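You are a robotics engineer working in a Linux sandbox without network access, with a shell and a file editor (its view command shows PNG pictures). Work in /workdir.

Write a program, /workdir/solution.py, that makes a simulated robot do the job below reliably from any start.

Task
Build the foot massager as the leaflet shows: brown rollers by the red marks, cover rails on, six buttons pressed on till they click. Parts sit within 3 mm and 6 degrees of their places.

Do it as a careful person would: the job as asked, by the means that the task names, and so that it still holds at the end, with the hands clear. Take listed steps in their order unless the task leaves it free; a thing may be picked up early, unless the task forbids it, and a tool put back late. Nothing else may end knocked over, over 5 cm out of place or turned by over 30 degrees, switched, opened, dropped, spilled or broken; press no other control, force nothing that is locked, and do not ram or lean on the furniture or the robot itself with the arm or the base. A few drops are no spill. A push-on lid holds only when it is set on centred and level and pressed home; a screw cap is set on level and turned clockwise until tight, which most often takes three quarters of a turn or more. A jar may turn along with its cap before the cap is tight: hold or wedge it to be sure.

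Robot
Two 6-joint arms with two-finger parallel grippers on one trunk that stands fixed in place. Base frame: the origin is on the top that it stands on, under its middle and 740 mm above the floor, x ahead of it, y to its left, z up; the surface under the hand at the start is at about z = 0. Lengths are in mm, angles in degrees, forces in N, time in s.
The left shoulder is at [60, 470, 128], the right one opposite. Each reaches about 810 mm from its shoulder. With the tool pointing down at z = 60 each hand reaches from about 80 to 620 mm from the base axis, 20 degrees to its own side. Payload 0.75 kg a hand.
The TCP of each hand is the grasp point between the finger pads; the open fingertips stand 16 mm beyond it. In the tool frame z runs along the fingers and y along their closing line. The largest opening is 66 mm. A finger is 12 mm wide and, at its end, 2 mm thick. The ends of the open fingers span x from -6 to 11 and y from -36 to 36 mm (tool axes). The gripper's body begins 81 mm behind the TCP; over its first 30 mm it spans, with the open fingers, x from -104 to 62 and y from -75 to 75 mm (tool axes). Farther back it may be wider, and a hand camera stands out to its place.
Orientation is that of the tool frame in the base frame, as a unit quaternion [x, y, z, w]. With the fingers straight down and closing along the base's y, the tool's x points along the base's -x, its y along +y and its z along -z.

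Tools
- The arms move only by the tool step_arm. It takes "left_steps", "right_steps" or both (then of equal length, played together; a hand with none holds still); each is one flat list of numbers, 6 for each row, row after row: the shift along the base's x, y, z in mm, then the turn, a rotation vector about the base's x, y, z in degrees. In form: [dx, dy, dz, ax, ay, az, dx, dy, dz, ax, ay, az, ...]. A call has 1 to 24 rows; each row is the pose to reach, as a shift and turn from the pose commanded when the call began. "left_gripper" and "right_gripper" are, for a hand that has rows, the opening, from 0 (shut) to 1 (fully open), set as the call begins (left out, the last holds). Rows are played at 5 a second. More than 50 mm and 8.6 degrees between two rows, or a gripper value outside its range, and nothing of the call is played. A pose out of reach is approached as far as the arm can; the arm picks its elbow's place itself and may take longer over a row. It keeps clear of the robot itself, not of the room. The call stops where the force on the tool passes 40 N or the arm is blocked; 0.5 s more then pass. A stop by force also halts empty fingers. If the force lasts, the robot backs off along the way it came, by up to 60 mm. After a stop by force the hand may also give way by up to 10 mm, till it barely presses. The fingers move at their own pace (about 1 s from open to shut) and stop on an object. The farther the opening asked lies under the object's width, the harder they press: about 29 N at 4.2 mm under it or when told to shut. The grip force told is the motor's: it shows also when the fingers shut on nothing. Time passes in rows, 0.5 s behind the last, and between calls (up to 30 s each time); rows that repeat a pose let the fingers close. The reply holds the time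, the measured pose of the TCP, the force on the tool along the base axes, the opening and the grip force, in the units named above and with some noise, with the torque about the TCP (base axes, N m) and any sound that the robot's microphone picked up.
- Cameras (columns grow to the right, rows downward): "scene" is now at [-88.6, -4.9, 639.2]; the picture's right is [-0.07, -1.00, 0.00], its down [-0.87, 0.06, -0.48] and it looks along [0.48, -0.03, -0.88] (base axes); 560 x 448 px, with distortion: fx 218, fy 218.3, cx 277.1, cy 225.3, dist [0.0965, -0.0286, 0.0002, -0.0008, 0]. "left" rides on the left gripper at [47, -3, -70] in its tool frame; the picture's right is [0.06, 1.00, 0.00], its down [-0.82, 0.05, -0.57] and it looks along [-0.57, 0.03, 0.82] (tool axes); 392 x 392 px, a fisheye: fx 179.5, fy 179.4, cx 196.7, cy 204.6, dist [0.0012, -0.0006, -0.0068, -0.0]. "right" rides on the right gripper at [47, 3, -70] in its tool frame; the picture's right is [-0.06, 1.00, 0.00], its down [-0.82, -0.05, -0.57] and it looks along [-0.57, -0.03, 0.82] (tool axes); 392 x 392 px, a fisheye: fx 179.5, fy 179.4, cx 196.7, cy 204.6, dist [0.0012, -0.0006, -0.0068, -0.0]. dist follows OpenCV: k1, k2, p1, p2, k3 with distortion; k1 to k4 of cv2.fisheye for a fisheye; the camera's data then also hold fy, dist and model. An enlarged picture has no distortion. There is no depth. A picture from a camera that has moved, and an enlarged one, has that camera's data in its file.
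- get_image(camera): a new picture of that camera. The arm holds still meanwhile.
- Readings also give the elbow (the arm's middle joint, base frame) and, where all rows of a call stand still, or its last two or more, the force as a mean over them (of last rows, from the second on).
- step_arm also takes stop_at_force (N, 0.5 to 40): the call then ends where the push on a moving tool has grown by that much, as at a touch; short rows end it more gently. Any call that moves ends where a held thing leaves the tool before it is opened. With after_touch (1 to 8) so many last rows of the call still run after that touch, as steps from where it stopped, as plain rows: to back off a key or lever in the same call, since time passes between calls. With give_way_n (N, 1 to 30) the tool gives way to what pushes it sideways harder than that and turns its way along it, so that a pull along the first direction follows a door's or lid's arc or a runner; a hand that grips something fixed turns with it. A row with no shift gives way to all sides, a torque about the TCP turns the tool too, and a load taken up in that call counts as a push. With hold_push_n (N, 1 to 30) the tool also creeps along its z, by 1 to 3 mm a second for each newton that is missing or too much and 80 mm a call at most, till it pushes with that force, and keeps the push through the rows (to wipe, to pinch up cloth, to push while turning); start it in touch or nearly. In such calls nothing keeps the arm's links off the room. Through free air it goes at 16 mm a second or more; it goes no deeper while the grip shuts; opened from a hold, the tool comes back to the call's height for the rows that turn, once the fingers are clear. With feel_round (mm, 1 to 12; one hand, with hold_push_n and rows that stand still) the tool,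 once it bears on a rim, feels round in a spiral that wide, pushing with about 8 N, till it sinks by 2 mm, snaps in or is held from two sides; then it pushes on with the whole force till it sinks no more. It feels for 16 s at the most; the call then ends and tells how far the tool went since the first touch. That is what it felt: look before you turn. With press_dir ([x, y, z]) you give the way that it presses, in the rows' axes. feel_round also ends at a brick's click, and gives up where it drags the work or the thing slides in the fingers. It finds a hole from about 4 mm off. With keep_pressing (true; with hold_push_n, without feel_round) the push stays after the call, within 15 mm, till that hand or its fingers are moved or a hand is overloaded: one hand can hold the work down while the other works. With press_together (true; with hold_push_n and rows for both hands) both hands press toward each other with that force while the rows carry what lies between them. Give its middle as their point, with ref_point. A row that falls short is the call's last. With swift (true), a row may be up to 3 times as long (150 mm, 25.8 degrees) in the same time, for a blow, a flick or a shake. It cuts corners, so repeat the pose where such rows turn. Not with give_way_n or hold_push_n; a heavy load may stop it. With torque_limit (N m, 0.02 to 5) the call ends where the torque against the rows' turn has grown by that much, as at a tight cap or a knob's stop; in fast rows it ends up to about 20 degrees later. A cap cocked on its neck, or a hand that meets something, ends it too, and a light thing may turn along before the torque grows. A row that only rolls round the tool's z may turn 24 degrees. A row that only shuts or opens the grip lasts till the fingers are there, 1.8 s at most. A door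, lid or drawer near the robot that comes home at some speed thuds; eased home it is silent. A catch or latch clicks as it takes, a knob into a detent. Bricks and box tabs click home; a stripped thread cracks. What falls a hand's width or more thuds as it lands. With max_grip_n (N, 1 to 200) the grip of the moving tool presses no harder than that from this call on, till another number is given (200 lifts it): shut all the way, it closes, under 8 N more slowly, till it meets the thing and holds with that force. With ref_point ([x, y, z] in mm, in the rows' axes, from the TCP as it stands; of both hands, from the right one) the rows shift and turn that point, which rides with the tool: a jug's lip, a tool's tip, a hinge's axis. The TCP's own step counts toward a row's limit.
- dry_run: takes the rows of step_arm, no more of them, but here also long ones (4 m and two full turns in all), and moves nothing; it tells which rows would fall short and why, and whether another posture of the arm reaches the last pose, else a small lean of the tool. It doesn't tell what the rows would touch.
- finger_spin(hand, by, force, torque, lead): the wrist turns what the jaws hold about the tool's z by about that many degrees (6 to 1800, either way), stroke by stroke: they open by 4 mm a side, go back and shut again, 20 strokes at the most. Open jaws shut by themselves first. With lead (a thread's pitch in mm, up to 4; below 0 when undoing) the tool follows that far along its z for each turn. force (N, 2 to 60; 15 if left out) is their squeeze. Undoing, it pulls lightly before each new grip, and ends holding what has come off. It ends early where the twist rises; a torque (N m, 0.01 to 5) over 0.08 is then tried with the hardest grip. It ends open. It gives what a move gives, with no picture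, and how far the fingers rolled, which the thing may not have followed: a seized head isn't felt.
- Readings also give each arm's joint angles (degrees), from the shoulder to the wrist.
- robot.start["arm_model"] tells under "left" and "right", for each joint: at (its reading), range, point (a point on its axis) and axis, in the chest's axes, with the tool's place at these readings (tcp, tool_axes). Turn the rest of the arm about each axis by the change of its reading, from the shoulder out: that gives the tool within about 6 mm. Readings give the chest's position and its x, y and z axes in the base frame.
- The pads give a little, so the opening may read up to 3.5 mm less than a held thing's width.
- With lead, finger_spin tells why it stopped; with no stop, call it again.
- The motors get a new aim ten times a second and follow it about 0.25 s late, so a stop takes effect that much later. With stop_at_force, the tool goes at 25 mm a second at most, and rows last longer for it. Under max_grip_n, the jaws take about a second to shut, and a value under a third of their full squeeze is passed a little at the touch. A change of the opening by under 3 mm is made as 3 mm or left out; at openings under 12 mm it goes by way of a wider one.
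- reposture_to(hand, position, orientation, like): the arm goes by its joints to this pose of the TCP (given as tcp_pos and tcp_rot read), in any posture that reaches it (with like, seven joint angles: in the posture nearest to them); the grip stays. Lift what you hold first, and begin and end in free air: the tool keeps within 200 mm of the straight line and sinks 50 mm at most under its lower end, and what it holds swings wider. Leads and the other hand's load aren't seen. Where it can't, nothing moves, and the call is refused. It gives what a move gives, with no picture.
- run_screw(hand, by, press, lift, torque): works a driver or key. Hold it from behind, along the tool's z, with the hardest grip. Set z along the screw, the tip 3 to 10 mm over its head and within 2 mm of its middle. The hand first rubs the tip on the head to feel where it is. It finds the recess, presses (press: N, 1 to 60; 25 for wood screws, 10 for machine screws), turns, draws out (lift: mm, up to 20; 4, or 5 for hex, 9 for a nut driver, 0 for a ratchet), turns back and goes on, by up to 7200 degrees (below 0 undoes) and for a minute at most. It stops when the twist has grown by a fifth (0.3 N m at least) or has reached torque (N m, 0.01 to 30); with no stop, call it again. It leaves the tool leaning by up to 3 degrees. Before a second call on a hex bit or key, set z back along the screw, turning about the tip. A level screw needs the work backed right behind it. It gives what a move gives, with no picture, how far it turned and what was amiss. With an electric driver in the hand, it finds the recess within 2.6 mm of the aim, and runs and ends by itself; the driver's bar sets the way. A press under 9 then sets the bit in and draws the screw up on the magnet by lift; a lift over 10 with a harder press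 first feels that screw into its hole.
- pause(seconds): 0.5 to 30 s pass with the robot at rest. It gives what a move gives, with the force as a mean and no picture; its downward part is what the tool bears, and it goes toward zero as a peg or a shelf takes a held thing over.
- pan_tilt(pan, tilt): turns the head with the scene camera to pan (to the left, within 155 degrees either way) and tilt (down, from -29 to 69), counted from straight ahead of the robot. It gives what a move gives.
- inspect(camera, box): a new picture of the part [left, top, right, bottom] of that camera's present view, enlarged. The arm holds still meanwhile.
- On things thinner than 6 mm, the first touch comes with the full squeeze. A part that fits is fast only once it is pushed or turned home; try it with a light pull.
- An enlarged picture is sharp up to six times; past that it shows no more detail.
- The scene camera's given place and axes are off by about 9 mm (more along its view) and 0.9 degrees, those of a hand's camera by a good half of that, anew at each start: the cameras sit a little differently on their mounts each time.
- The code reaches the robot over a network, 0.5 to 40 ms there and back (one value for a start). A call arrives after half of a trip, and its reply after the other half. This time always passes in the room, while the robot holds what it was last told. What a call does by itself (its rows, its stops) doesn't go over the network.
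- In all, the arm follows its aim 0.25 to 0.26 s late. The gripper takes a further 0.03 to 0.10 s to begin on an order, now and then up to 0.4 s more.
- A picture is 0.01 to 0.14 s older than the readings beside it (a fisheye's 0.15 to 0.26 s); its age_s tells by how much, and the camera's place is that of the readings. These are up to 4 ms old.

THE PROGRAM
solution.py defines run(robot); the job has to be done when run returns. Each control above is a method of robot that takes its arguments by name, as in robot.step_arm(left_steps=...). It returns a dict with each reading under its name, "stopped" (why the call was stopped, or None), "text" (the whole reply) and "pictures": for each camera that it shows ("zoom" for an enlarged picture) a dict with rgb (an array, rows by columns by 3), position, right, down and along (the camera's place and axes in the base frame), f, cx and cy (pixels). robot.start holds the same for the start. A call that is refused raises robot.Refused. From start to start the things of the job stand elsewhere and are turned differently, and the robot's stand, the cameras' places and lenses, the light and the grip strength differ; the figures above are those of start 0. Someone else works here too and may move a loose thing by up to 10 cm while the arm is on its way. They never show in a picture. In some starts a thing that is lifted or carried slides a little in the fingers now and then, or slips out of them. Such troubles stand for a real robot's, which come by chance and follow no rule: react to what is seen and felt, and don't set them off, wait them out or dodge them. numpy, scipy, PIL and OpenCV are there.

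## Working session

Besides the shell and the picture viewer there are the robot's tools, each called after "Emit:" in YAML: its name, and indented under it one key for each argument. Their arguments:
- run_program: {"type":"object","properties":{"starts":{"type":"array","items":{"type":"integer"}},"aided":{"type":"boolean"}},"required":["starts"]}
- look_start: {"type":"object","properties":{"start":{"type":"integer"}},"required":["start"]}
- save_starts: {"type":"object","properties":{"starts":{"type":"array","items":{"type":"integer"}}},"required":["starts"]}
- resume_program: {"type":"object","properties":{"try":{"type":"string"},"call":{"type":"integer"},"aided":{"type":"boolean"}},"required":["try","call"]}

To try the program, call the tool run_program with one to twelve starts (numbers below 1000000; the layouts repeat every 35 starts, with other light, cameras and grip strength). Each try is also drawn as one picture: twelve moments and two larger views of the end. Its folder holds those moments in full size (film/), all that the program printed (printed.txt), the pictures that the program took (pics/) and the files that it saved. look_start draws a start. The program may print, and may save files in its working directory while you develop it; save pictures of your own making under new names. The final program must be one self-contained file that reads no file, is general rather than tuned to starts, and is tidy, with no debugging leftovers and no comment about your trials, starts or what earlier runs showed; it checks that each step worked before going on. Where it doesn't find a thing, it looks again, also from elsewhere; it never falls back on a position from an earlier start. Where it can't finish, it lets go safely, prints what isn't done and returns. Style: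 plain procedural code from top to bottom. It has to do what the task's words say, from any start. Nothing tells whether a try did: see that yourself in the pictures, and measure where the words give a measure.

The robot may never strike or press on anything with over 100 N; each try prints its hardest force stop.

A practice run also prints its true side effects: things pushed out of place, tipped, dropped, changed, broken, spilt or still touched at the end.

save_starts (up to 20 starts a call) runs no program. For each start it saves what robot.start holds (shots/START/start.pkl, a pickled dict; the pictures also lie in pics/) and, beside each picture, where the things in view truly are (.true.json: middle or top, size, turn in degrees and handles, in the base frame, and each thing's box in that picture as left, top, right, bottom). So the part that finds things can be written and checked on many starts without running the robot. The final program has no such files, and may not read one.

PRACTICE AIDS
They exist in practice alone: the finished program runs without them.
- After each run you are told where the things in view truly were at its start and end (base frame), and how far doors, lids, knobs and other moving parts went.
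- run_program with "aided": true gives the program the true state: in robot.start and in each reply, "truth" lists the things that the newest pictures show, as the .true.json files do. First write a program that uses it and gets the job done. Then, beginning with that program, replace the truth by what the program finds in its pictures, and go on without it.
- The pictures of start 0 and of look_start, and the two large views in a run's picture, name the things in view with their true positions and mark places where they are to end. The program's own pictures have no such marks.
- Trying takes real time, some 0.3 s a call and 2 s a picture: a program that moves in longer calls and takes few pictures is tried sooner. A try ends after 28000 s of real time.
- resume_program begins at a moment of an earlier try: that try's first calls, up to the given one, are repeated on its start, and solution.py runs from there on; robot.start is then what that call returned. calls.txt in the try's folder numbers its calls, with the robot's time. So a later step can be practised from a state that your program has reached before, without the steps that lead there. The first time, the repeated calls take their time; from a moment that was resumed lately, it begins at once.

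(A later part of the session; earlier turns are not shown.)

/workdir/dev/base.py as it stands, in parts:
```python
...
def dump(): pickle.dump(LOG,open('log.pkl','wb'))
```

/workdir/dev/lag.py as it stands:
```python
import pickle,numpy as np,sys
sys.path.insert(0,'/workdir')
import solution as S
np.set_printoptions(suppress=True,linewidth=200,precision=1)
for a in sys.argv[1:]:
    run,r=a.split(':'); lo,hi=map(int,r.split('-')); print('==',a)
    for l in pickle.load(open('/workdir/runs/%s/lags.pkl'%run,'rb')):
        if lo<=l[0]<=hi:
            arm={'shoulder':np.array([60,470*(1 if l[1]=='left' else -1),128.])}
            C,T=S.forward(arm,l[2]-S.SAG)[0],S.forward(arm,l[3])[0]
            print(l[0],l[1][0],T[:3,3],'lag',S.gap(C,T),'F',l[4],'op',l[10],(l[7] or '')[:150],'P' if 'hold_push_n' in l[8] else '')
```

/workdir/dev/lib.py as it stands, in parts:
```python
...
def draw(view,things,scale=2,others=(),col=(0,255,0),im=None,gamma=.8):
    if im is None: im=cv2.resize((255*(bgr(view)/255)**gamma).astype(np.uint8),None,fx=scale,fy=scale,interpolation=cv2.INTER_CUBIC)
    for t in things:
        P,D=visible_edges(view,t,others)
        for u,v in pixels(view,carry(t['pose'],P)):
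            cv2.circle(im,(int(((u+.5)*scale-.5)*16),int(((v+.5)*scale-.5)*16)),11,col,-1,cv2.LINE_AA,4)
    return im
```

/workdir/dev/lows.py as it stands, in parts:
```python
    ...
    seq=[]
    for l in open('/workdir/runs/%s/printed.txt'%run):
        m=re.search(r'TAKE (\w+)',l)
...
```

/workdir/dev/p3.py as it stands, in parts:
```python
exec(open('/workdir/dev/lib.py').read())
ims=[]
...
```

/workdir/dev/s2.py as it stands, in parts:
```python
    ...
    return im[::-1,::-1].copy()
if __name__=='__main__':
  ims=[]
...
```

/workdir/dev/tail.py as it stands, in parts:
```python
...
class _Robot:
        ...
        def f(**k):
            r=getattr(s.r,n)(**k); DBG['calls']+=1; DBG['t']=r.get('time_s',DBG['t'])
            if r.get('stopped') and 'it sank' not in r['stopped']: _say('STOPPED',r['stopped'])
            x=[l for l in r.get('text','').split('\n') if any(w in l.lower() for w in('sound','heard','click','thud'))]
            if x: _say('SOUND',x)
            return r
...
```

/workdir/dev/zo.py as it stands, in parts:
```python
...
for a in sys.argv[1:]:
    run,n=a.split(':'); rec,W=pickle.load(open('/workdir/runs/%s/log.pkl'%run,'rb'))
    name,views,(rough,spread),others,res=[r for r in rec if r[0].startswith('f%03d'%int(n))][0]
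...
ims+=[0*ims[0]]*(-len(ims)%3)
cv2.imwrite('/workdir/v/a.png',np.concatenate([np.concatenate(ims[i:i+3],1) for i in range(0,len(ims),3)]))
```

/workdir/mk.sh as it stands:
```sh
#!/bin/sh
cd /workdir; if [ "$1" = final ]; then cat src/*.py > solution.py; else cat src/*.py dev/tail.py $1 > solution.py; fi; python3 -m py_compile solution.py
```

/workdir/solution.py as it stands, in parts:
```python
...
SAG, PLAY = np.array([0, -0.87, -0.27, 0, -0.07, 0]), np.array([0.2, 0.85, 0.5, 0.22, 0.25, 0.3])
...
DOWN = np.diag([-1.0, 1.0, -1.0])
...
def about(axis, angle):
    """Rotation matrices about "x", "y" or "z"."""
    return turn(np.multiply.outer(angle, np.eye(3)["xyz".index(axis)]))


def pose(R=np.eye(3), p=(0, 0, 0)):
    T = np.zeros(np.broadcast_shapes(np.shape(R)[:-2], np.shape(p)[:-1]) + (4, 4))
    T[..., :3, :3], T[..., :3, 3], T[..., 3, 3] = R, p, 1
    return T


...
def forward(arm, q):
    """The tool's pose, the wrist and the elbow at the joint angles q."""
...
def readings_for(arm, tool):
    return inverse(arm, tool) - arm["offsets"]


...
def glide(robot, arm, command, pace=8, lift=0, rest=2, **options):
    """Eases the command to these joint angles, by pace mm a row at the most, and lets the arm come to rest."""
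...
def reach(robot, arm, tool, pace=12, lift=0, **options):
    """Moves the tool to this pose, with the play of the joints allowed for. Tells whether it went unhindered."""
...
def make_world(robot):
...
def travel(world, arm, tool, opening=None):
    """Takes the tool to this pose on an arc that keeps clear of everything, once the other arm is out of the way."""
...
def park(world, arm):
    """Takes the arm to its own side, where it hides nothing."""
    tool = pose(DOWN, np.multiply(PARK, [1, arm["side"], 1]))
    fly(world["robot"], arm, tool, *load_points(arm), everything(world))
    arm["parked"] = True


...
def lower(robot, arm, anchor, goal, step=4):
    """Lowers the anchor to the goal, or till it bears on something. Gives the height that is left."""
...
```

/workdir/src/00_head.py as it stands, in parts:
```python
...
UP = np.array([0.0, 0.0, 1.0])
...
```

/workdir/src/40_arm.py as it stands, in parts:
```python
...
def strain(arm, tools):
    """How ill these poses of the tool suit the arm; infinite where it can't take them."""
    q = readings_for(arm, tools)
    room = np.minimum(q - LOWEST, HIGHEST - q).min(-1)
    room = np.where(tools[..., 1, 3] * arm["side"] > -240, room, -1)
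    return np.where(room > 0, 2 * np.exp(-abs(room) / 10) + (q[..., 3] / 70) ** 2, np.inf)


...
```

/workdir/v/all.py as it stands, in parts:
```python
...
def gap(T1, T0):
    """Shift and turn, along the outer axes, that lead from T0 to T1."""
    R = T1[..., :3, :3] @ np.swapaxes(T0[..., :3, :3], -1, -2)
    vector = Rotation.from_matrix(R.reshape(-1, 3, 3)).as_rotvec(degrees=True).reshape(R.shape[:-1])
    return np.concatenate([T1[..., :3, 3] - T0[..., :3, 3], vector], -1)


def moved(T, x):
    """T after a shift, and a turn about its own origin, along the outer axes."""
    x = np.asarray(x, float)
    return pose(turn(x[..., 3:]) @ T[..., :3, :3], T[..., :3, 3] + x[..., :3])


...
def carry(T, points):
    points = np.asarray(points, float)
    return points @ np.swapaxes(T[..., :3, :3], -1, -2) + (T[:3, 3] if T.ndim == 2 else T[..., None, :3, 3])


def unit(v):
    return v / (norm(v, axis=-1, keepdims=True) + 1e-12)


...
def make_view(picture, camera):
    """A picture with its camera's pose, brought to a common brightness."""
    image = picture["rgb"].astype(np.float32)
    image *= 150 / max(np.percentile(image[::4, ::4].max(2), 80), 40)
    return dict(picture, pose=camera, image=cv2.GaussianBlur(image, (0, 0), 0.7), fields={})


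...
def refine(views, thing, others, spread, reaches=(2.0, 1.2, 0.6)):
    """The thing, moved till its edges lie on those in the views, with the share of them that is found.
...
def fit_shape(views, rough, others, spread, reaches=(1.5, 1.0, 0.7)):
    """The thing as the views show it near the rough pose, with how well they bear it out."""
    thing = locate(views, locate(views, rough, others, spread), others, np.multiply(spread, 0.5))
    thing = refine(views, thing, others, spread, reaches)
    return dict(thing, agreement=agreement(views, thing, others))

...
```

```bash
cd /workdir; cat dev/lib.py; cat > dev/z1.py <<'E'
import sys,re,pickle,numpy as np,cv2
sys.path.insert(0,'/workdir/dev')
from lib import *
np.set_printoptions(suppress=True,linewidth=200,precision=1,formatter={'float':lambda x:'%5.1f'%x})
def gates(run):
    rec,W=pickle.load(open('/workdir/runs/%s/log.pkl'%run,'rb')); txt=open('/workdir/runs/%s/printed.txt'%run).read().split('\n')
    for i,(name,views,(rough,spread),others,res) in enumerate(rec):
        if name.endswith('frame') and spread[0]==2:
            j=[k for k,l in enumerate(txt) if name in l][0]
            nxt=[l for l in txt[j:j+8] if 'lower' in l or 'press' in l or 'survey' in l]
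            held=[o for o in others if o['kind'] not in('fingers',)][0]
            zs=[make_view(v,views[0]['pose']) for v in rec[i-1][1] if v.get('model')!='fisheye']
            yield name,make_view(views[0],views[0]['pose']),zs,rough,res,others[:2],held,re.sub(r'\s+',' ',nxt[0])[:60] if nxt else ''
if __name__=='__main__':
  for run in sys.argv[1:]:
    for name,fv,zs,rough,res,others,held,nxt in gates(run):
        if 'parts' not in res: continue
        fv=dict(fv,cx=fv['cx']-.5,cy=fv['cy']-.5)
        a=fit_shape([fv],dict(res),others,[2,2,1,.4,.4,1],(2.5,1.5,.8))
        b=refine([fv]+zs,a,others,[2,2,1,.4,.4,1],(1.5,1,.6))
        p=carry(inv(res['pose']),held['pose'][:3,3]); p[2]=40
        T=others[0]['pose']; ex=unit(T[:3,0]*[1,1,0]); B=np.array([ex,np.cross(UP,ex),UP])
        d=lambda f:np.r_[B@(carry(f['pose'],p)-carry(res['pose'],p)),gap(f['pose'],res['pose'])[5]]
        print(run[-2:],name[:4],held['kind'][:6].ljust(6),d(a),d(b),'n %d %d'%(a['count'],b['count']),nxt)
E
export OMP_NUM_THREADS=1; (python3 dev/z1.py 021_start39 > /tmp/a.txt & python3 dev/z1.py 021_start47 > /tmp/b.txt; wait); cat /tmp/a.txt /tmp/b.txt
```

```text
import sys,glob,pickle,time; sys.path.insert(0,'/workdir')
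from tools import *
import os
exec(compile(''.join(open(f).read() for f in sorted(glob.glob('/workdir/src/*.py'))),'/workdir/v/all.py','exec'))
open('/workdir/v/all.py','w').write(''.join(open(f).read() for f in sorted(glob.glob('/workdir/src/*.py'))))
np.set_printoptions(suppress=True,linewidth=200,precision=2)
def draw(view,things,scale=2,others=(),col=(0,255,0),im=None,gamma=.8):
    if im is None: im=cv2.resize((255*(bgr(view)/255)**gamma).astype(np.uint8),None,fx=scale,fy=scale,interpolation=cv2.INTER_CUBIC)
    for t in things:
        P,D=visible_edges(view,t,others)
        for u,v in pixels(view,carry(t['pose'],P)):
            cv2.circle(im,(int(((u+.5)*scale-.5)*16),int(((v+.5)*scale-.5)*16)),11,col,-1,cv2.LINE_AA,4)
    return im
39 f022 smooth [ -0.2  -0.4   0.1   0.1] [ -0.1  -0.3   0.0   0.1] n 209 358 [81 140s] lower [ 0.03 0.7 -0.08 -1.04 -0.89 -0.08] [-1.54 2
39 f035 smooth [ -0.2  -0.3   0.2   0.1] [ -0.0  -0.0   0.3  -0.0] n 118 198 [156 262s] lower [ 0.87 0.02 0.57 -0.39 -0.36 0.24] [0.16 0.
39 f044 ribbed [ -0.3  -0.3   0.1   0.1] [ -0.1  -0.1   0.1  -0.0] n 149 263 [191 315s] lower [ 1.93 1.85 -0.19 -0.16 -0.02 0.05] [-0.09 
39 f053 ribbed [ -0.3  -0.4   0.2   0.1] [ -0.2  -0.3   0.1   0.0] n 224 372 [228 372s] lower [ 1.07 1.76 0. 0.33 0.17 -0.06] [-0.2 2.03 
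39 f062 green  [ -0.3  -0.4   0.3   0.1] [ -0.2  -0.3  -0.0   0.0] n 146 250 [268 443s] lower [ 0.45 0.11 6.43 -0.28 -0.05 -0.01] [ 0.02 
39 f064 green  [ -0.3  -0.3   0.1   0.1] [ -0.1  -0.2   0.3  -0.0] n 126 238 [285 466s] lower [ 0.2 0.09 6.51 0.05 -0.1 -0. ] [ 0.54 -0.2
39 f066 green  [ -0.3  -0.3   0.2   0.1] [ -0.1  -0.2   0.2   0.0] n 138 261 [299 486s] lower [ 0.26 0.6 5.66 -0.48 -0.29 -0.01] [ 0. -0.
39 f068 green  [ -0.3  -0.4   0.2   0.1] [ -0.1  -0.3   0.3   0.1] n 127 226 [319 513s] lower [ 1.42 0.53 5.93 0.02 0.03 -0.04] [1.59 1.7
39 f070 green  [ -0.3  -0.3   0.2   0.1] [ -0.1  -0.3   0.3  -0.0] n 141 261 [334 534s] lower [ 1.73 0.72 0.08 -0.2 -0.19 -0.2 ] [0.69 1.
39 f079 green  [ -0.3  -0.3   0.1   0.1] [ -0.2  -0.5   0.1   0.0] n 195 306 [371 594s] lower [ 0.75 -0.53 4.7 0.44 -0.03 -0.03] [-0.39 -
39 f081 green  [ -0.3  -0.3   0.1   0.1] [ -0.2  -0.4   0.2   0.0] n 197 320 [391 621s] lower [ 0.41 -0.83 -0.06 0.06 0.23 0.05] [-2.28 -
39 f090 ribbed [ -0.3  -0.4   0.2   0.1] [ -0.4  -0.2  -0.0   0.0] n 180 289 [426 673s] lower [ 0.81 -0.06 0.36 -0.74 0.21 0.12] [1.5 2.4
39 f099 ribbed [ -0.3  -0.4   0.1   0.1] [ -0.2  -0.4   0.0   0.1] n 183 296 [463 733s] lower [ 0.55 0.01 6.76 0.17 0.06 -0.13] [-1.39 -2
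39 f101 ribbed [ -0.3  -0.4   0.1   0.1] [ -0.3  -0.3  -0.1   0.1] n 176 268 [480 757s] lower [ 1.08 -2.02 -0.12 -0.1 0.15 0.06] [-1.06 -
39 f110 rail   [ -0.4  -0.2   0.2   0.0] [ -0.1  -0.0  -0.1  -0.2] n 102 119 [520 809s] lower [ 0.61 -0.22 20.81 -0.1 -0.45 -0.19] [ 0.92
39 f112 rail   [ -0.1  -0.7   0.1  -0.0] [  0.1  -0.2   0.1  -0.2] n 93 113 [537 829s] lower [ 1.14 -0.92 21.89 -0.79 -0.79 -0.04] [ 2.1
39 f114 rail   [ -0.2  -0.2   0.5  -0.1] [ -0.3   0.1   0.4  -0.2] n 95 116 [558 854s] lower [-0.09 0.06 0.43 -0.43 -0.76 0.2 ] [-0.77 0
39 f123 rail   [ -0.5  -0.5   0.2   0.1] [ -0.4  -0.5   0.2   0.1] n 179 190 [594 896s] lower [ 0.49 0.9 21.29 -0.4 -0.01 -0.02] [1.86 2.
39 f125 rail   [ -0.4  -0.6   0.2   0.1] [ -0.4  -0.5   0.2   0.1] n 183 200 [612 918s] lower [ 0.09 -0.26 0.06 -0.74 0.01 -0.11] [-0.51 
39 f134 rail   [ -0.4  -0.3  -0.0   0.0] [ -0.1  -0.3   0.0   0.1] n 126 149 [650 964s] lower [ 0.84 -0.13 20.35 0.3 -0.64 0.15] [ 2.92 -
39 f136 rail   [ -0.4  -0.4  -0.3   0.1] [ -0.2  -0.4  -0.1   0.1] n 107 134 [670 988s] lower [ 1.08 1.21 4.1 1.52 -1.38 0.6 ] [-1.66 5.3
39 f138 rail   [ -0.2  -0.4   0.6   0.1] [  0.1  -0.7   1.4   0.3] n 92 112 
39 f140 rail   [ -0.2  -0.4   0.4   0.1] [ -0.2  -0.6   1.0   0.1] n 102 107 
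39 f182 rail   [ -0.4  -0.4  -0.1   0.1] [  0.0  -1.1   0.5   0.3] n 116 128 [827 1233s] lower [ 0.47 -0.65 22.54 -0.84 -0.52 -0.05] [-1.
39 f184 rail   [ -0.3  -0.5   0.2   0.1] [  0.1  -1.1   0.9   0.4] n 116 126 [849 1259s] lower [ 0.76 0.74 0.58 -0.49 -0.29 0.19] [-1.6 6
39 f199 button [ -0.4  -0.2  -0.6   0.1] [ -0.6  -0.4  -1.1   0.0] n 101 115 [906 1354s] press True [-1.46 0.31 -1.25] [ 0.1 -0.03 6.02]
39 f208 button [ -0.3  -0.3  -0.1   0.1] [ -0.3  -0.4   0.1   0.1] n 244 290 [938 1404s] press True [-0.76 -1.11 0.41] [0. 0.58 6.79]
39 f222 button [ -0.6  -0.4  -0.5   0.0] [ -0.6  -0.4  -0.2   0.0] n 265 304 [1004 1520s] press False [-3.66 16.11 -3.03] [-0.12 2.28 8.5
39 f232 button [ -0.5  -0.3  -0.1   0.0] [ -0.5  -0.2  -0.1  -0.0] n 158 171 [1061 1622s] press False [ 1.68 0.88 -2.17] [ -6.46 -13.16 2
39 f251 button [ -0.4  -0.4  -0.0   0.2] [ -0.5  -0.5   0.2  -0.2] n 192 227 [1157 1821s] press True [-0.33 -1.68 -0.47] [-0.01 0.83 9.5 
39 f265 button [ -0.4  -0.4  -0.7   0.0] [ -0.4  -0.4  -1.2   0.1] n 281 329 [1214 1930s] press True [ 2.04 -0.47 0.91] [ 0.77 -1.47 6.44
39 f279 button [ -0.3  -0.4  -0.1   0.0] [  0.1  -0.4   0.7  -0.0] n 133 150 [1270 2028s] press True [0.25 1.62 0.3 ] [ 0.36 -2.08 9.65]
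39 f293 button [ -0.1  -0.1   0.8   0.1] [  0.1  -0.1   0.7   0.2] n 144 149 [1329 2150s] press True [ 0.97 0.58 -2.21] [ 0.17 -0.41 9.7 
47 f021 smooth [ -0.3  -0.3   0.2   0.1] [ -0.2  -0.4   0.1   0.0] n 169 309 [81 137s] lower [ 0.11 -1.11 0.92 1.15 -0.34 0.03] [-0.93 -5
47 f030 smooth [ -0.2  -0.3   0.1   0.1] [ -0.2  -0.2   0.2   0.1] n 197 333 [124 207s] lower [ 0.72 -0.13 0.76 -0.12 -0.15 0.08] [ 4.05 
47 f039 ribbed [ -0.3  -0.3   0.1   0.1] [ -0.2  -0.2  -0.0   0.0] n 185 320 [163 270s] lower [-0.05 -0.72 0.61 0.84 -0.06 -0.07] [-0.85 
47 f048 ribbed [ -0.3  -0.4   0.1   0.1] [ -0.2  -0.2  -0.1   0.1] n 217 348 [200 331s] lower [ 2.21 -0.5 9.18 -0.46 -0.18 -0.04] [ 2.76 
47 f050 ribbed [ -0.3  -0.3   0.1   0.1] [ -0.2  -0.2  -0.0   0.1] n 212 326 
47 f054 ribbed [ -0.3  -0.4   0.2   0.0] [ -0.2  -0.3  -0.0   0.1] n 202 328 [228 367s] lower [-0.38 -0.97 0.35 -0.99 0.38 -0.11] [-0.95 
47 f063 green  [ -0.3  -0.3   0.1   0.1] [ -0.2  -0.0   0.1  -0.0] n 150 250 [267 433s] lower [-0.06 -0.54 0.33 -0.03 0.19 0.06] [0.28 1.
47 f072 green  [ -0.3  -0.5   0.2   0.1] [ -0.2  -0.1  -0.0   0.0] n 179 316 [308 504s] lower [ 1.49 -0.06 0.78 -1.13 -0.32 0.48] [ 5.61 
47 f081 ribbed [ -0.3  -0.3  -0.1  -0.0] [ -0.2  -0.3   0.5  -0.2] n 100 186 [344 557s] lower [ 1.54 -0.03 8.49 -1.66 -0.39 -0.15] [ 2.97
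47 f083 ribbed [ -0.2  -0.2  -0.1  -0.1] [ -0.1  -0.1   0.2  -0.1] n 83 167 
47 f087 ribbed [ -0.3  -0.3   0.1   0.1] [ -0.1  -0.3   0.1   0.1] n 178 290 [369 594s] lower [ 0.25 0.3 0.5 -1.06 -1.67 0.35] [0.68 1.62
47 f100 ribbed [ -0.2  -0.4   0.1   0.1] [ -0.0  -0.3   0.1   0.1] n 79 150 [438 718s] lower [ 0.22 -0.4 0.7 -1.02 -0.48 0.01] [0.11 0.2
47 f109 rail   [ -0.4  -0.5  -0.1   0.1] [  0.2  -1.2   0.4   0.4] n 101 127 [475 766s] lower [-0.05 0.72 22.32 0.2 0.22 -0.04] [ 0.82 1.
47 f111 rail   [ -0.5  -0.4   0.0   0.1] [ -0.1  -0.9   0.7   0.2] n 102 123 [488 780s] lower [ 0.52 0.6 22.48 0.31 0.03 0.09] [0.42 1.93
47 f113 rail   [ -0.3  -0.5  -0.0   0.2] [ -0.0  -1.0   0.7   0.3] n 101 128 [504 798s] lower [ 0.4 0.94 22.68 0.35 0.01 0.19] [ 0.05 1.2
47 f115 rail   [ -0.4  -0.5  -0.2   0.1] [ -0.1  -1.1   0.8   0.3] n 106 128 [516 811s] lower [ 0.51 1.37 23.48 0.28 0.12 -0.08] [ 0.17 2
47 f117 rail   [ -0.3  -1.8   1.4   0.3] [ -0.3  -1.9   1.9   0.2] n 150 186 [529 825s] lower [ 0.14 0.92 23.35 0.58 -0.15 -0.25] [ 0.37 
47 f119 rail   [ -0.4  -0.4   0.0   0.1] [ -0.1  -1.2   1.0   0.2] n 109 147 [549 849s] lower [-0.07 -0.18 1.89 0.18 0.01 0.03] [-0.8 0.0
47 f128 rail   [ -0.2  -0.2   0.0  -0.0] [ -0.3  -0.2   0.1  -0.0] n 165 174 [600 911s] lower [ 1.19 0.49 0.48 -0.49 -0.52 0.17] [ 4.08 -
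47 f137 rail   [ -0.2  -0.7   0.3   0.2] [  0.2  -1.0   0.8   0.5] n 96 108 [645 964s] lower [-0.43 -0.63 15.98 1.07 -1.94 -0.02] [-0.64
47 f139 rail   [ -0.2  -0.4   0.4   0.1] [  0.0  -0.3   0.4  -0.1] n 94 109 [670 995s] lower [ 1.16 0.4 -0.4 3.41 -0.89 0.92] [ 2.42 -0.
47 f149 button [ -0.4  -0.7   0.2  -0.2] [ -0.0  -0.8   0.8  -0.2] n 203 233 [700 1048s] press True [ 4.29 0.17 -4.52] [-0.52 0.33 9.64]
47 f158 button [ -0.5  -0.3  -0.3   0.0] [ -0.5  -0.2  -0.2  -0.0] n 233 248 [727 1093s] press True [ 0.73 -1.42 -0.24] [-1.98 -2.71 8.33
47 f167 button [ -0.4  -0.3   0.1   0.0] [ -0.5  -0.2   0.1  -0.0] n 216 231 [763 1155s] press False [-0.17 5.79 0.32] [ -5.78 -13.43 25.
47 f182 button [ -0.4  -0.2  -0.0  -0.0] [ -0.4  -0.1  -0.1  -0.1] n 218 243 [831 1278s] press True [ 1.18 -0.07 -0.19] [-0.6 -4.13 9.77]
47 f191 button [ -0.4  -0.3  -0.2   0.1] [ -0.3  -0.5  -0.2   0.0] n 237 265 [871 1354s] press False [ 0.49 0.95 -0.29] [ -3.35 -14.96 18
47 f214 button [ -0.3  -0.4  -0.0   0.1] [ -0.2  -0.3   0.2   0.1] n 145 153 [992 1585s] press False [-2.93 0.85 5.24] [ 0.61 -1.05 10.41
47 f216 button [ -0.3  -0.4  -0.0   0.1] [  0.1  -0.8   0.2   0.0] n 148 153 [999 1597s] press False [-1.83 0.77 5.02] [-0.6 2.36 12.19]
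47 f218 button [  2.9   1.9   4.3   0.8] [  3.0   1.9   4.8   0.7] n 171 195 [1011 1628s] press False [-0.24 -2.2 3.73] [-1.77 10.2 25.79
47 f227 button [ -0.3  -0.0   1.5   0.1] [ -0.2   0.1   1.5   0.1] n 104 120 [1044 1684s] press True [0.62 0.3 7.7 ] [ 0.47 -2.32 8.74]
47 f251 button [ -0.5  -0.4   0.1   0.0] [ -0.3  -0.5  -0.2   0.0] n 234 280 [1150 1895s] press True [ 0.03 -1.85 -2.33] [0.97 3.57 8.76]
47 f260 button [ -0.4  -0.4   0.0   0.0] [ -0.6  -0.5   0.2   0.1] n 155 166 [1184 1958s] press True [ 0.49 -1.09 0.74] [0.01 0.24 5.68]
```

```bash
cd /workdir; cat > dev/z2.py <<'E'
import sys; sys.path.insert(0,'/workdir/dev')
from z1 import *
ims=[]
for a in sys.argv[1:]:
    run,n=a.split(':')
    for name,fv,zs,rough,res,others,held,nxt in gates(run):
        if name[1:4]!='%03d'%int(n): continue
        fv=dict(fv,cx=fv['cx']-.5,cy=fv['cy']-.5)
        b=refine([fv]+zs,res,others,[2,2,1,.4,.4,1],(1.5,1,.6))
        for z in zs:
            k=(780 if len(zs)==1 else 390)/z['rgb'].shape[1]
            im=draw(z,[b],k,others,(0,0,255)); im=draw(z,[held],k,others,(0,255,0),im); cv2.putText(im,a,(4,16),0,.5,(0,255,255),2); ims.append(im)
        print(a,nxt,gap(held['pose'],others[0]['pose']))
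rows=[[]]
for im in ims:
    if sum(i.shape[1] for i in rows[-1])+im.shape[1]>1600 and rows[-1]: rows.append([])
    rows[-1].append(im)
rows=[np.concatenate([np.pad(i,((0,max(len(j) for j in r)-len(i)),(0,0),(0,0))) for i in r],1) for r in rows]; W=max(r.shape[1] for r in rows)
cv2.imwrite('/workdir/v/a.png',np.concatenate([np.pad(r,((0,0),(0,W-r.shape[1]),(0,0))) for r in rows]))
E
python3 dev/z2.py 021_start39:62 021_start39:99 021_start47:109 021_start39:110; python3 dev/lag.py 021_start39:258-268 021_start39:325-334
```

```text
021_start39:62 [268 443s] lower [ 0.45 0.11 6.43 -0.28 -0.05 -0.01] [ 0.02  [  3.5  -0.1  -3.2  25.7 177.7   1.8]
021_start39:99 [463 733s] lower [ 0.55 0.01 6.76 0.17 0.06 -0.13] [-1.39 -2 [  3.2  -1.5  -3.7 -25.5 -169.1 -23.9]
021_start47:109 [475 766s] lower [-0.05 0.72 22.32 0.2 0.22 -0.04] [ 0.82 1. [ -1.0  42.3 -10.7 -179.9  -2.1  -2.0]
021_start39:110 [520 809s] lower [ 0.61 -0.22 20.81 -0.1 -0.45 -0.19] [ 0.92 [ -6.4 -42.1 -11.3 177.7 -26.4   0.2]
== 021_start39:258-268
258 l [311.8  24.9  56.7] lag [ 0.8 -2.6  7.5 -1.3 -0.3 -0.1] F [-0.8  2.  -2.3] op 29.3  
259 l [311.   24.3  56.9] lag [ 0.1 -0.2  7.2 -0.7  0.  -0.3] F [ 1.9 -2.8 -1.7] op 29.3  
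260 l [309.7  26.4  57.3] lag [ 1.  -0.8  6.7 -0.9 -0.1  0.1] F [-0.3  0.5 -2.5] op 29.3  
261 l [310.7  26.2  57.4] lag [ 2.6 -0.6  6.4 -0.9 -0.2  0.5] F [ 1.3 -3.2 -0.9] op 29.3  
262 l [311.1  26.9  54.9] lag [ 0.3  1.8 -4.1  0.3  0.5  0.1] F [ 0.6 -1.9  1.7] op 29.3  
263 l [310.6  26.8  50.2] lag [-1.3  0.6 -2.3 -0.1  0.5 -0.3] F [ 0.6 -0.5  1.3] op 29.3  
264 l [310.9  26.1  49.6] lag [-1.7  1.  -4.6  0.   0.6 -0.3] F [ 0.5 -1.2  1.6] op 29.3  
265 l [310.2  26.7  46.2] lag [-1.3  0.6 -4.1  0.1  0.8 -0.3] F [ 1.4 -1.6  1.7] op 29.3  
266 l [310.2  26.4  43.6] lag [-1.1  0.6 -4.4 -0.2  0.6 -0.3] F [0.3 0.  1.7] op 29.3  
267 l [310.7  26.1  42.1] lag [-1.3  0.9 -5.8 -0.1  0.4 -0.3] F [-0.1  0.9  6. ] op 29.3  
268 l [311.   26.4  41.7] lag [-1.1  1.2 -8.3  0.2  0.4 -0.3] F [ 0.   0.9 11.1] op 29.3  
== 021_start39:325-334
325 l [310.6  28.5  55.5] lag [ 0.3  0.5 -1.2 -0.3  0.4  0.2] F [ 1.1 -1.2  1.1] op 29.3  
326 l [310.8  27.   52.1] lag [-0.2  1.3 -0.6 -0.1  0.5  0.1] F [ 1.3 -2.2  1. ] op 29.3  
327 l [310.2  27.8  49.6] lag [ 0.   1.1 -1.  -0.1  0.5 -0.1] F [0.  0.5 0.7] op 29.3  
328 l [310.6  27.1  49.2] lag [-0.3  1.7 -3.5  0.   0.5 -0.2] F [ 0.9 -1.6  1.6] op 29.3  
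329 l [310.1  27.8  46.7] lag [-0.   1.4 -3.9  0.1  0.6 -0.4] F [ 1.3 -1.6  1.4] op 29.3  
330 l [310.1  27.9  41.9] lag [ 0.2  1.3 -2.1  0.   0.4 -0. ] F [-0.7  1.6  0.6] op 29.3  
331 l [310.2  28.3  39.4] lag [ 0.2  0.7 -2.5  0.1  0.4  0.1] F [ 1.8 -2.3  1.9] op 29.3  
332 l [310.8  28.5  38.4] lag [-0.2  0.1 -4.4 -0.1  0.2  0.2] F [-0.6  2.8  3.7] op 29.3  
333 l [311.3  28.5  36.8] lag [-2.7 -1.4 -5.5 -0.1  0.4  0.2] F [-0.4  2.5  3.9] op 29.3  
334 l [312.1  28.4  35.1] lag [-4.2 -1.9 -5.4 -0.2  0.5  0.3] F [0.7 1.3 5.4] op 29.3  
```

View /workdir/v/a.png

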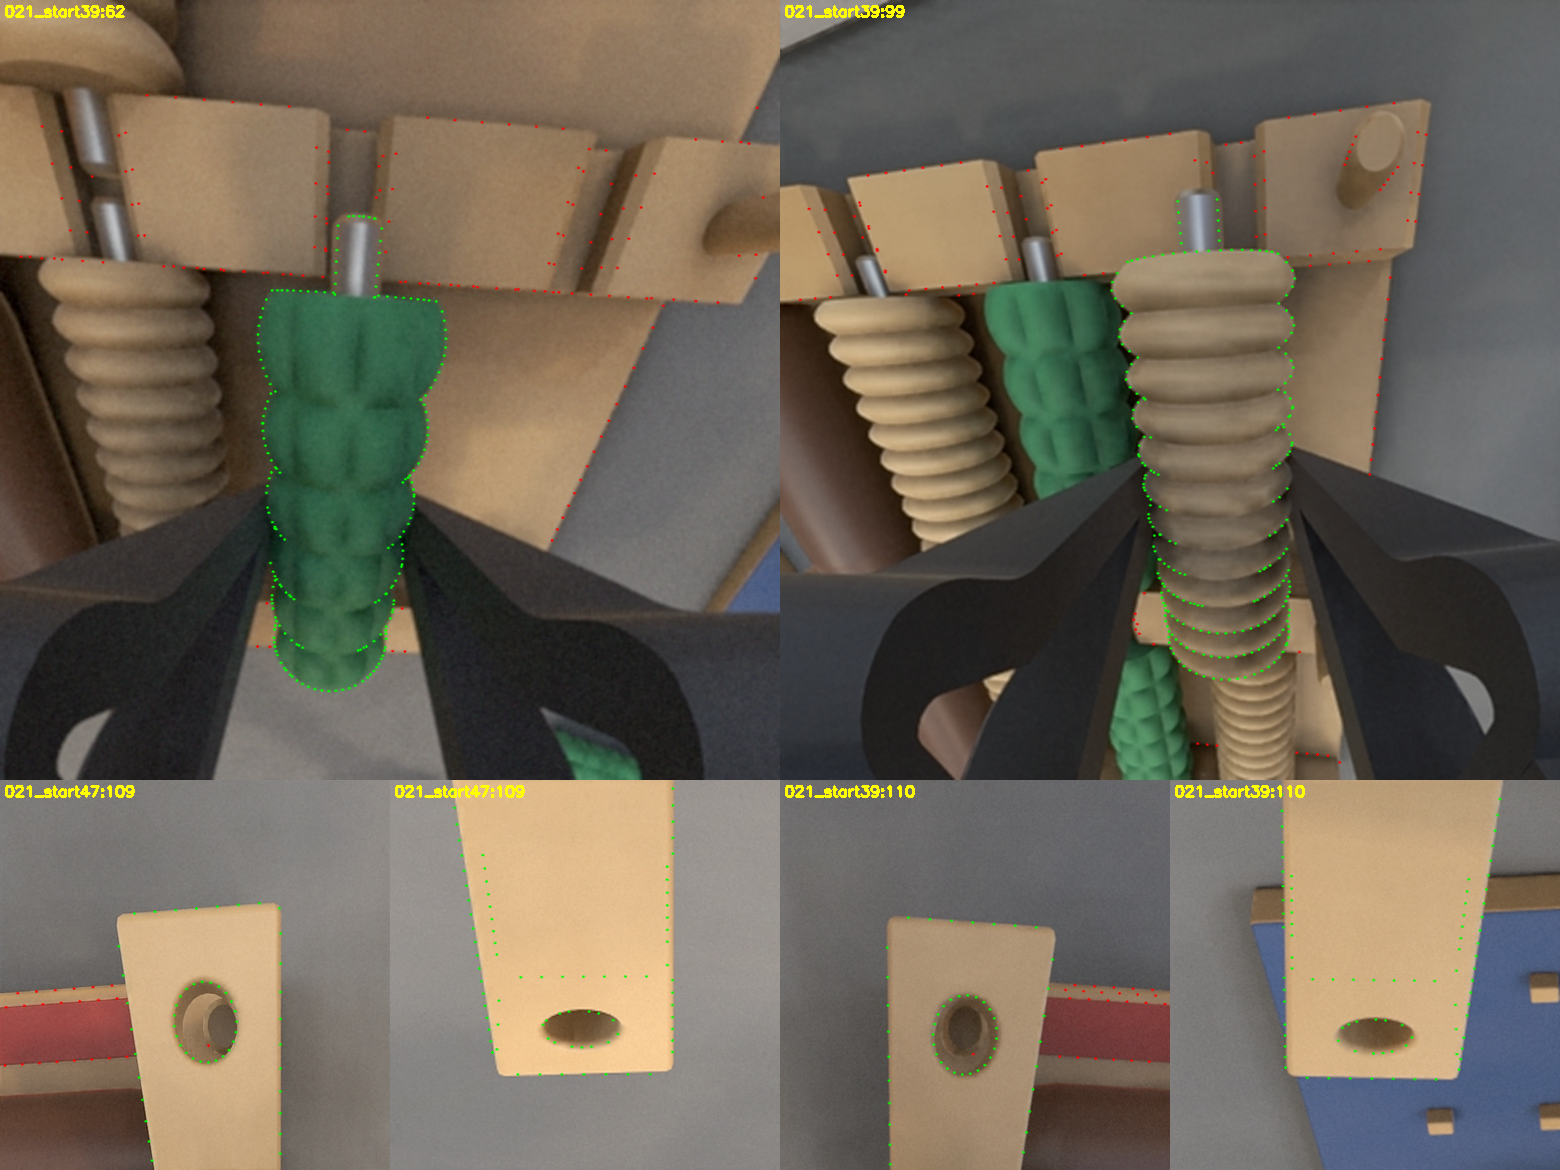

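```bash
cd /workdir; for r in runs/01[5-9]* runs/02*; do grep -B2 -A1 "left the tool" $r/printed.txt | sed 's/  */ /g; s/\[ /[/g' | cut -c1-100 | sed "s|^|${r: -7} |"; done; echo; for a in 47:370:440 67:325:380 43:195:260; do IFS=: read r lo hi <<< "$a"; echo == $a; sed 's/  */ /g; s/\[ /[/g' runs/021_start$r/printed.txt | awk -F'[][ ]' -v lo=$lo -v hi=$hi '{n=$2+0; if (n>=lo && n<=hi) print}' | grep -v "f[0-9]*_" | cut -c1-110 | head -14; done
```

```text
start39 [757 1127s] f170_rail (326.4 159.6 6.2|179 90) moved [-0.03 0.72 -0.02 -0.11 -0.08 0.01] agr 0.95
start39 [759 1131s] settle True [-0.31 0.99 0.1 0.14 -0.04 0.06]
start39 [761 1135s] STOPPED stopped in row 8 (left hand): the held thing left the tool; the commanded pose i
start39 [761 1135s] EMPTY HAND (366.6 159.7 41.6|-1 90)
start39 --
start39 [786 1175s] held True (-42.3 -0.9 11.0|-179 90) open 20.9
start39 [786 1175s] take -> ('left', 'direct', 'cost 0.2', 'tilt 1', 'open', 20.9)
start39 [787 1178s] STOPPED stopped in row 7 (left hand): the held thing left the tool; the commanded pose i
start39 [787 1178s] EMPTY HAND (366.2 160.2 106.3|-1 91)
start43 [54 102s] f017_smooth (326.9 -203.0 24.0|89 90) moved [0.05 0.21 -0.51 0.46 -0. -0.09] agr 1.28
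start43 [59 110s] settle True [-0.72 0.18 0.31 0.06 0.25 -0.19]
start43 [61 114s] STOPPED stopped in row 7 (right hand): the held thing left the tool; the commanded pose is
start43 [61 114s] EMPTY HAND (325.7 -197.2 58.5|-91 91)
start43 --
start43 [254 434s] f060_green (521.4 219.9 14.3|76 90) moved [-0.59 0.01 -0. -0.06 0.01 0.07] agr 1.21
start43 [258 441s] settle True [0.65 0.91 -0.15 -0.11 -0.19 0.21]
start43 [260 445s] STOPPED stopped in row 9 (left hand): the held thing left the tool; the commanded pose is
start43 [260 445s] EMPTY HAND (523.1 225.3 44.9|-104 90)
start61 [719 1083s] held True (3.5 0.6 7.3|180 30) open 19.7
start61 [719 1083s] take -> ('right', 'relay', 'cost 12.1', 'tilt 29', 'open', 19.7)
start61 [723 1092s] STOPPED stopped in row 5 (right hand): the held thing left the tool; the commanded pose 
start61 [723 1092s] EMPTY HAND (481.5 -392.4 102.8|-105 123)

== 47:370:440
[370 594s] held True (5.7 0.6 1.8|180 100) open 28.8
[374 600s] sits True
[374 600s] fit_on -> True
[374 600s] TAKE ribbed (517.8 -127.6 15.7|99 90)
[386 630s] settle True [-0.91 0.24 -0.78 0.15 -0.33 0.1 ]
[389 634s] held True (4.7 0.7 7.8|-180 98) open 29.6
[389 634s] take -> ('right', 'direct', 'cost 5.0', 'tilt 16', 'open', 29.6)
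[389 634s] fit_on -> False
[394 646s] held True (4.7 0.8 7.7|-180 97) open 29.6
[401 657s] lower [-0.28 -0.6 0.48 0.55 -0.01 0.03] [0.28 0.24 1.12]
[404 663s] set_down -> True (49.7 -100.5 15.7|75 90)
[404 663s] TAKE ribbed (49.7 -100.5 15.7|75 90)
[414 684s] settle True [0.31 0.6 -0.07 0.16 0.06 -0.06]
[417 688s] held True (4.1 0.7 1.5|180 82) open 29.2
== 67:325:380
[328 513s] settle True [-0.78 -0.33 0.82 0.08 -0.19 0.17]
[331 518s] held True (2.0 0.7 10.2|180 98) open 29.6
[331 518s] take -> ('right', 'direct', 'cost 4.3', 'tilt 11', 'open', 29.6)
[331 518s] fit_on -> False
[335 525s] held True (1.8 0.7 10.1|-180 98) open 29.6
[341 535s] lower [-0.08 0.32 0.63 0.1 -0.26 -0.1 ] [-0.4 0.35 4.89]
[344 540s] set_down -> True (410.0 -399.7 15.7|-0 90)
[344 540s] TAKE ribbed (410.0 -399.7 15.7|-0 90)
[352 552s] settle True [0.04 0.69 0.59 0.38 0.15 -0.03]
[355 556s] held True (3.4 0.7 6.3|-180 105) open 29.6
[355 556s] take -> ('right', 'direct', 'cost 2.4', 'tilt 15', 'open', 29.6)
[358 562s] held True (3.3 0.8 6.3|-180 105) open 29.6
[361 565s] held True (3.3 0.7 6.3|-180 105) open 29.6
[367 574s] settle True [0.53 0.03 -1.49 -0.14 0.26 -0.2 ]
== 43:195:260
[198 339s] held True (3.2 0.2 2.3|180 90) open 29.1
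[204 349s] lower [0.57 0.96 0.14 0.78 -0.15 -0.11] [-0.09 2.79 7.65]
[207 355s] set_down -> True (111.2 -58.9 15.7|-165 90)
[207 355s] TAKE ribbed (111.2 -58.9 15.7|-165 90)
[216 373s] settle True [0.36 0.25 0.13 0.31 -0.04 0. ]
[219 378s] held True (3.8 0.3 5.3|-180 90) open 29.6
[219 378s] take -> ('right', 'direct', 'cost 1.0', 'tilt 1', 'open', 29.6)
[223 387s] held True (3.8 0.2 6.4|180 90) open 29.6
[226 390s] held True (3.9 0.2 6.4|180 90) open 29.6
[232 398s] settle True [0.36 -0.23 -1.76 -0.09 0.12 0.19]
[241 410s] lower [-0.12 -0.44 0.04 -0.21 0.23 -0.15] [-2.65 -4.59 3.39]
[242 410s] held True (3.3 0.1 7.0|180 91) open 29.6
[246 416s] sits True
[246 416s] fit_on -> True
```

```bash
cd /workdir
cat > dev/x.py <<'E'
def experiment(robot):
    W=make_world(robot)
    for arm in W['arms']: park(W,arm)
    arm=W['arms'][0]; here=forward(arm,arm['command'])[0]
    def ask(tools):
        rows=gap(np.array(tools),here)
        return robot.dry_run(left_steps=rows.ravel().tolist())
    T=lambda x,y,z,yaw,tilt: pose(about('z',yaw)@DOWN@about('y',tilt),[x,y,z])
    r=ask([T(200,200,100,0,0)]+[T(x,90,20,0,0) for x in (200,150,120,100,80,60,40)])
    print({k:v for k,v in r.items() if k not in('pictures',)})
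    r=ask([T(200,200,100,90,0)]+[T(x,0,20,90,0) for x in (200,150,120,100,80,60,40)])
    print(r['text'])
    travel(W,arm,T(66,90,100,-30,15))
    r=glide(robot,arm,readings_for(arm,T(66,60,25,-30,15))+SAG)
    print({k:v for k,v in r.items() if k not in('pictures',)})
    reach(robot,arm,T(66,120,120,-30,15))
E
./mk.sh dev/x.py; sed -i 's/    print(" "\*2400)//' solution.py
```

```text
(no output)
```

Emit:
run_program:
  starts: [0]

```text
start 0: the program ran to its end; ended at 17 s after 7 calls; force stops 0; side effects: none; picture: runs/022_start0/film.png
truly, at the start (base frame, mm): roller frame middle [329.0, 29.0, 29.0], turned -70.0 degrees; smooth foot roller middle [335.0, 267.0, 23.0], turned -89.0 degrees; ribbed foot roller middle [174.0, 251.0, 23.0], turned -140.0 degrees; knobbed foot roller middle [401.0, 269.0, 23.0], turned -89.0 degrees; ribbed foot roller middle [269.0, 266.0, 23.0], turned -89.0 degrees; smooth foot roller middle [273.0, -200.0, 23.0], turned -90.0 degrees; ribbed foot roller middle [423.0, -211.0, 23.0], turned -179.0 degrees; knobbed foot roller middle [103.0, -248.0, 16.0], turned 50.0 degrees; ribbed foot roller middle [339.0, -200.0, 23.0], turned -90.0 degrees; cover rail middle [300.0, 348.0, 14.0], turned -89.0 degrees; cover rail middle [298.0, 399.0, 14.0], turned -89.0 degrees; cover rail middle [305.0, -281.0, 14.0], turned -90.0 degrees; wooden button middle [53.0, -329.0, 9.0], turned 169.0 degrees; wooden button middle [230.0, -333.0, 17.0], turned -90.0 degrees; wooden button middle [280.0, -333.0, 17.0], turned -90.0 degrees; wooden button middle [330.0, -333.0, 17.0], turned -90.0 degrees
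truly, at the end (base frame, mm): roller frame middle [329.0, 29.0, 29.0], turned -70.0 degrees; smooth foot roller middle [335.0, 267.0, 23.0], turned -89.0 degrees; ribbed foot roller middle [174.0, 251.0, 23.0], turned -140.0 degrees; knobbed foot roller middle [401.0, 269.0, 23.0], turned -89.0 degrees; ribbed foot roller middle [269.0, 266.0, 23.0], turned -89.0 degrees; smooth foot roller middle [273.0, -200.0, 23.0], turned -90.0 degrees; ribbed foot roller middle [423.0, -211.0, 23.0], turned -179.0 degrees; knobbed foot roller middle [103.0, -248.0, 16.0], turned 50.0 degrees; ribbed foot roller middle [339.0, -200.0, 23.0], turned -90.0 degrees; cover rail middle [300.0, 348.0, 14.0], turned -89.0 degrees; cover rail middle [298.0, 399.0, 14.0], turned -89.0 degrees; cover rail middle [305.0, -281.0, 14.0], turned -90.0 degrees; wooden button middle [53.0, -329.0, 9.0], turned 169.0 degrees; wooden button middle [230.0, -333.0, 17.0], turned -90.0 degrees; wooden button middle [280.0, -333.0, 17.0], turned -90.0 degrees; wooden button middle [330.0, -333.0, 17.0], turned -90.0 degrees
                                                                                                                                                                                                                                                                                                                                                                                                                                                                                                                                                                                                                                                                                                                                                                                                                                                                                                                                                                                                                                                                                                                                                                                                                                                                                                                                      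                                                                                                                                                                                                                                                                                                                                                                                                                                                                                                                                                                                                                                                                                                                                                                                                                                                                                                                                                                                                                                                                    
left: ['smooth', 'smooth', 'ribbed', 'ribbed', 'green', 'green', 'ribbed', 'ribbed', 'rail', 'rail', 'rail', 'button', 'button', 'button', 'button', 'button', 'button'] real 5 s, cpu 0
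```

```bash
cd /workdir; cut -c1-2500 runs/022_start0/printed.txt | grep -v "^ *$" | head -60
```

```text
{'stopped': None, 'text': "left hand would fall short: row 8 (row 8: the arm would meet the robot's body; short by 15.0 mm and 0.0 degrees; no clear posture reaches the last pose from here; it does with the tool turned by [-15.0, 0.0, 0.0] degrees about the base axes)", 'left hand would fall short': "row 8 (row 8: the arm would meet the robot's body; short by 15.0 mm and 0.0 degrees; no clear posture reaches the last pose from here; it does with the tool turned by [-15.0, 0.0, 0.0] degrees about the base axes)"}
left hand would fall short: row 5, 6, 7, 8 (row 5: the arm would meet the robot's body; short by 7.0 mm and 0.0 degrees; no clear posture reaches the last pose from here)
{'stopped': None, 'text': "time_s: 13.6\nleft_tcp_pos: [67.0, 70.3, 49.5]\nleft_tcp_rot: [0.255, 0.958, 0.032, -0.127]\nleft_wrist_force: [-0.1, 4.7, 2.3]\nleft_ft_torque: [0.18, -0.02, -0.02]\nleft_opening: 66.0\nleft_finger_force: 0.0\nleft_joint angles: [83.0, 21.4, 0.0, 97.2, 12.8, 70.9, 47.9]\nleft_elbow: [80.0, 306.0, 385.8]\nleft hand out of reach, approached as far as the arm can: row 10 (row 10: the arm would meet the robot's body; short by 8.0 mm and 0.0 degrees)\nright_tcp_pos: [257.9, -419.5, 279.6]\nright_tcp_rot: [-0.002, 1.0, -0.001, 0.004]\nright_wrist_force: [2.9, 1.2, 0.8]\nright_ft_torque: [0.06, -0.06, 0.01]\nright_opening: 66.0\nright_finger_force: 0.1\nright_joint angles: [14.5, -28.5, 0.0, 107.1, -0.2, 101.0, 14.2]\nright_elbow: [-28.1, -493.0, 420.1]\nleft joints allow a turn about the tool's z of: [120.0, -120.0]\nchest position: [-0.0, 0.1, 128.0]\nchest axes: [[1.0, 0.0, 0.0], [0.0, 1.0, 0.0], [0.0, 0.0, 1.0]]\nhead pan, tilt: [-3.9, 61.1]", 'time_s': 13.6, 'left_tcp_pos':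 [67.0, 70.3, 49.5], 'left_tcp_rot': [0.255, 0.958, 0.032, -0.127], 'left_wrist_force': [-0.1, 4.7, 2.3], 'left_ft_torque': [0.18, -0.02, -0.02], 'left_opening': 66.0, 'left_finger_force': 0.0, 'left_joint angles': [83.0, 21.4, 0.0, 97.2, 12.8, 70.9, 47.9], 'left_elbow': [80.0, 306.0, 385.8], 'left hand out of reach, approached as far as the arm can': "row 10 (row 10: the arm would meet the robot's body; short by 8.0 mm and 0.0 degrees)", 'right_tcp_pos': [257.9, -419.5, 279.6], 'right_tcp_rot': [-0.002, 1.0, -0.001, 0.004], 'right_wrist_force': [2.9, 1.2, 0.8], 'right_ft_torque': [0.06, -0.06, 0.01], 'right_opening': 66.0, 'right_finger_force': 0.1, 'right_joint angles': [14.5, -28.5, 0.0, 107.1, -0.2, 101.0, 14.2], 'right_elbow': [-28.1, -493.0, 420.1], "left joints allow a turn about the tool's z of": [120.0, -120.0], 'chest position': [-0.0, 0.1, 128.0], 'chest axes': [[1.0, 0.0, 0.0], [0.0, 1.0, 0.0], [0.0, 0.0, 1.0]], 'head pan, tilt': [-3.9, 61.1]}
left: ['smooth', 'smooth', 'ribbed', 'ribbed', 'green', 'green', 'ribbed', 'ribbed', 'rail', 'rail', 'rail', 'button', 'button', 'button', 'button', 'button', 'button'] real 5 s, cpu 0
```

```bash
cd /workdir; cat > dev/x.py <<'E'
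import re
def experiment(robot):
    W=make_world(robot)
    for arm in W['arms']: park(W,arm)
    rng=np.random.default_rng(0); out=[]
    while len(out)<420:
        arm=W['arms'][rng.integers(2)]; here=forward(arm,arm['command'])[0]
        c=np.array([[-20,0,0],[-20,0,0],[-20,0,0],[60,470*arm['side'],0]][rng.integers(4)],float)
        a=rng.uniform(-100,100) if c[1]==0 else rng.uniform(-130,20)*arm['side']
        d=about('z',a)[:,0]; z=rng.choice([12,20,60,110])
        R=about('z',rng.uniform(0,360))@DOWN@about('y',rng.uniform(-40,35))
        rs=np.linspace(250,70,23) if c[1]==0 else np.linspace(300,100,23)
        T=pose(R,c+np.outer(rs,d)+z*UP); ok=np.isfinite(strain(arm,T))
        if not ok[:8].all(): continue
        T=T[:np.argmin(ok) if not ok.all() else 23]
        mid=moved(here,gap(T[0],here)/2)
        try: r=robot.dry_run(**{arm['hand']+'_steps':gap(np.r_[[mid],T],here).ravel().tolist()})
        except Exception as e: print(e); continue
        out.append((arm['hand'],c,T,r['text']))
    pickle.dump(out,open('zone.pkl','wb'))
E
./mk.sh dev/x.py
```

```text
(no output)
```

Emit:
run_program:
  starts: [0]

```text
start 0: the program ran to its end; ended at 11 s after 422 calls; force stops 0; side effects: none; picture: runs/023_start0/film.png
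truly, at the start (base frame, mm): roller frame middle [329.0, 29.0, 29.0], turned -70.0 degrees; smooth foot roller middle [335.0, 267.0, 23.0], turned -89.0 degrees; ribbed foot roller middle [174.0, 251.0, 23.0], turned -140.0 degrees; knobbed foot roller middle [401.0, 269.0, 23.0], turned -89.0 degrees; ribbed foot roller middle [269.0, 266.0, 23.0], turned -89.0 degrees; smooth foot roller middle [273.0, -200.0, 23.0], turned -90.0 degrees; ribbed foot roller middle [423.0, -211.0, 23.0], turned -179.0 degrees; knobbed foot roller middle [103.0, -248.0, 16.0], turned 50.0 degrees; ribbed foot roller middle [339.0, -200.0, 23.0], turned -90.0 degrees; cover rail middle [300.0, 348.0, 14.0], turned -89.0 degrees; cover rail middle [298.0, 399.0, 14.0], turned -89.0 degrees; cover rail middle [305.0, -281.0, 14.0], turned -90.0 degrees; wooden button middle [53.0, -329.0, 9.0], turned 169.0 degrees; wooden button middle [230.0, -333.0, 17.0], turned -90.0 degrees; wooden button middle [280.0, -333.0, 17.0], turned -90.0 degrees; wooden button middle [330.0, -333.0, 17.0], turned -90.0 degrees
truly, at the end (base frame, mm): roller frame middle [329.0, 29.0, 29.0], turned -70.0 degrees; smooth foot roller middle [335.0, 267.0, 23.0], turned -89.0 degrees; ribbed foot roller middle [174.0, 251.0, 23.0], turned -140.0 degrees; knobbed foot roller middle [401.0, 269.0, 23.0], turned -89.0 degrees; ribbed foot roller middle [269.0, 266.0, 23.0], turned -89.0 degrees; smooth foot roller middle [273.0, -200.0, 23.0], turned -90.0 degrees; ribbed foot roller middle [423.0, -211.0, 23.0], turned -179.0 degrees; knobbed foot roller middle [103.0, -248.0, 16.0], turned 50.0 degrees; ribbed foot roller middle [339.0, -200.0, 23.0], turned -90.0 degrees; cover rail middle [300.0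, 348.0, 14.0], turned -89.0 degrees; cover rail middle [298.0, 399.0, 14.0], turned -89.0 degrees; cover rail middle [305.0, -281.0, 14.0], turned -90.0 degrees; wooden button middle [53.0, -329.0, 9.0], turned 169.0 degrees; wooden button middle [230.0, -333.0, 17.0], turned -90.0 degrees; wooden button middle [280.0, -333.0, 17.0], turned -90.0 degrees; wooden button middle [330.0, -333.0, 17.0], turned -90.0 degrees
                                                                                                                                                                                                                                                                                                                                                                                                                                                                                                                                                                                                                                                                                                                                                                                                                                                                                                                                                                                                                                                                                                                                                                                                                                                                                                                                                                                                                                                                                                                                                                                                                                                                                                                                                                                                                                                                                                                                                                                                                                                        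                                                                                                                                                                                                                                                                                                                                                 
left: ['smooth', 'smooth', 'ribbed', 'ribbed', 'green', 'green', 'ribbed', 'ribbed', 'rail', 'rail', 'rail', 'button', 'button', 'button', 'button', 'button', 'button'] real 55 s, cpu 1
```

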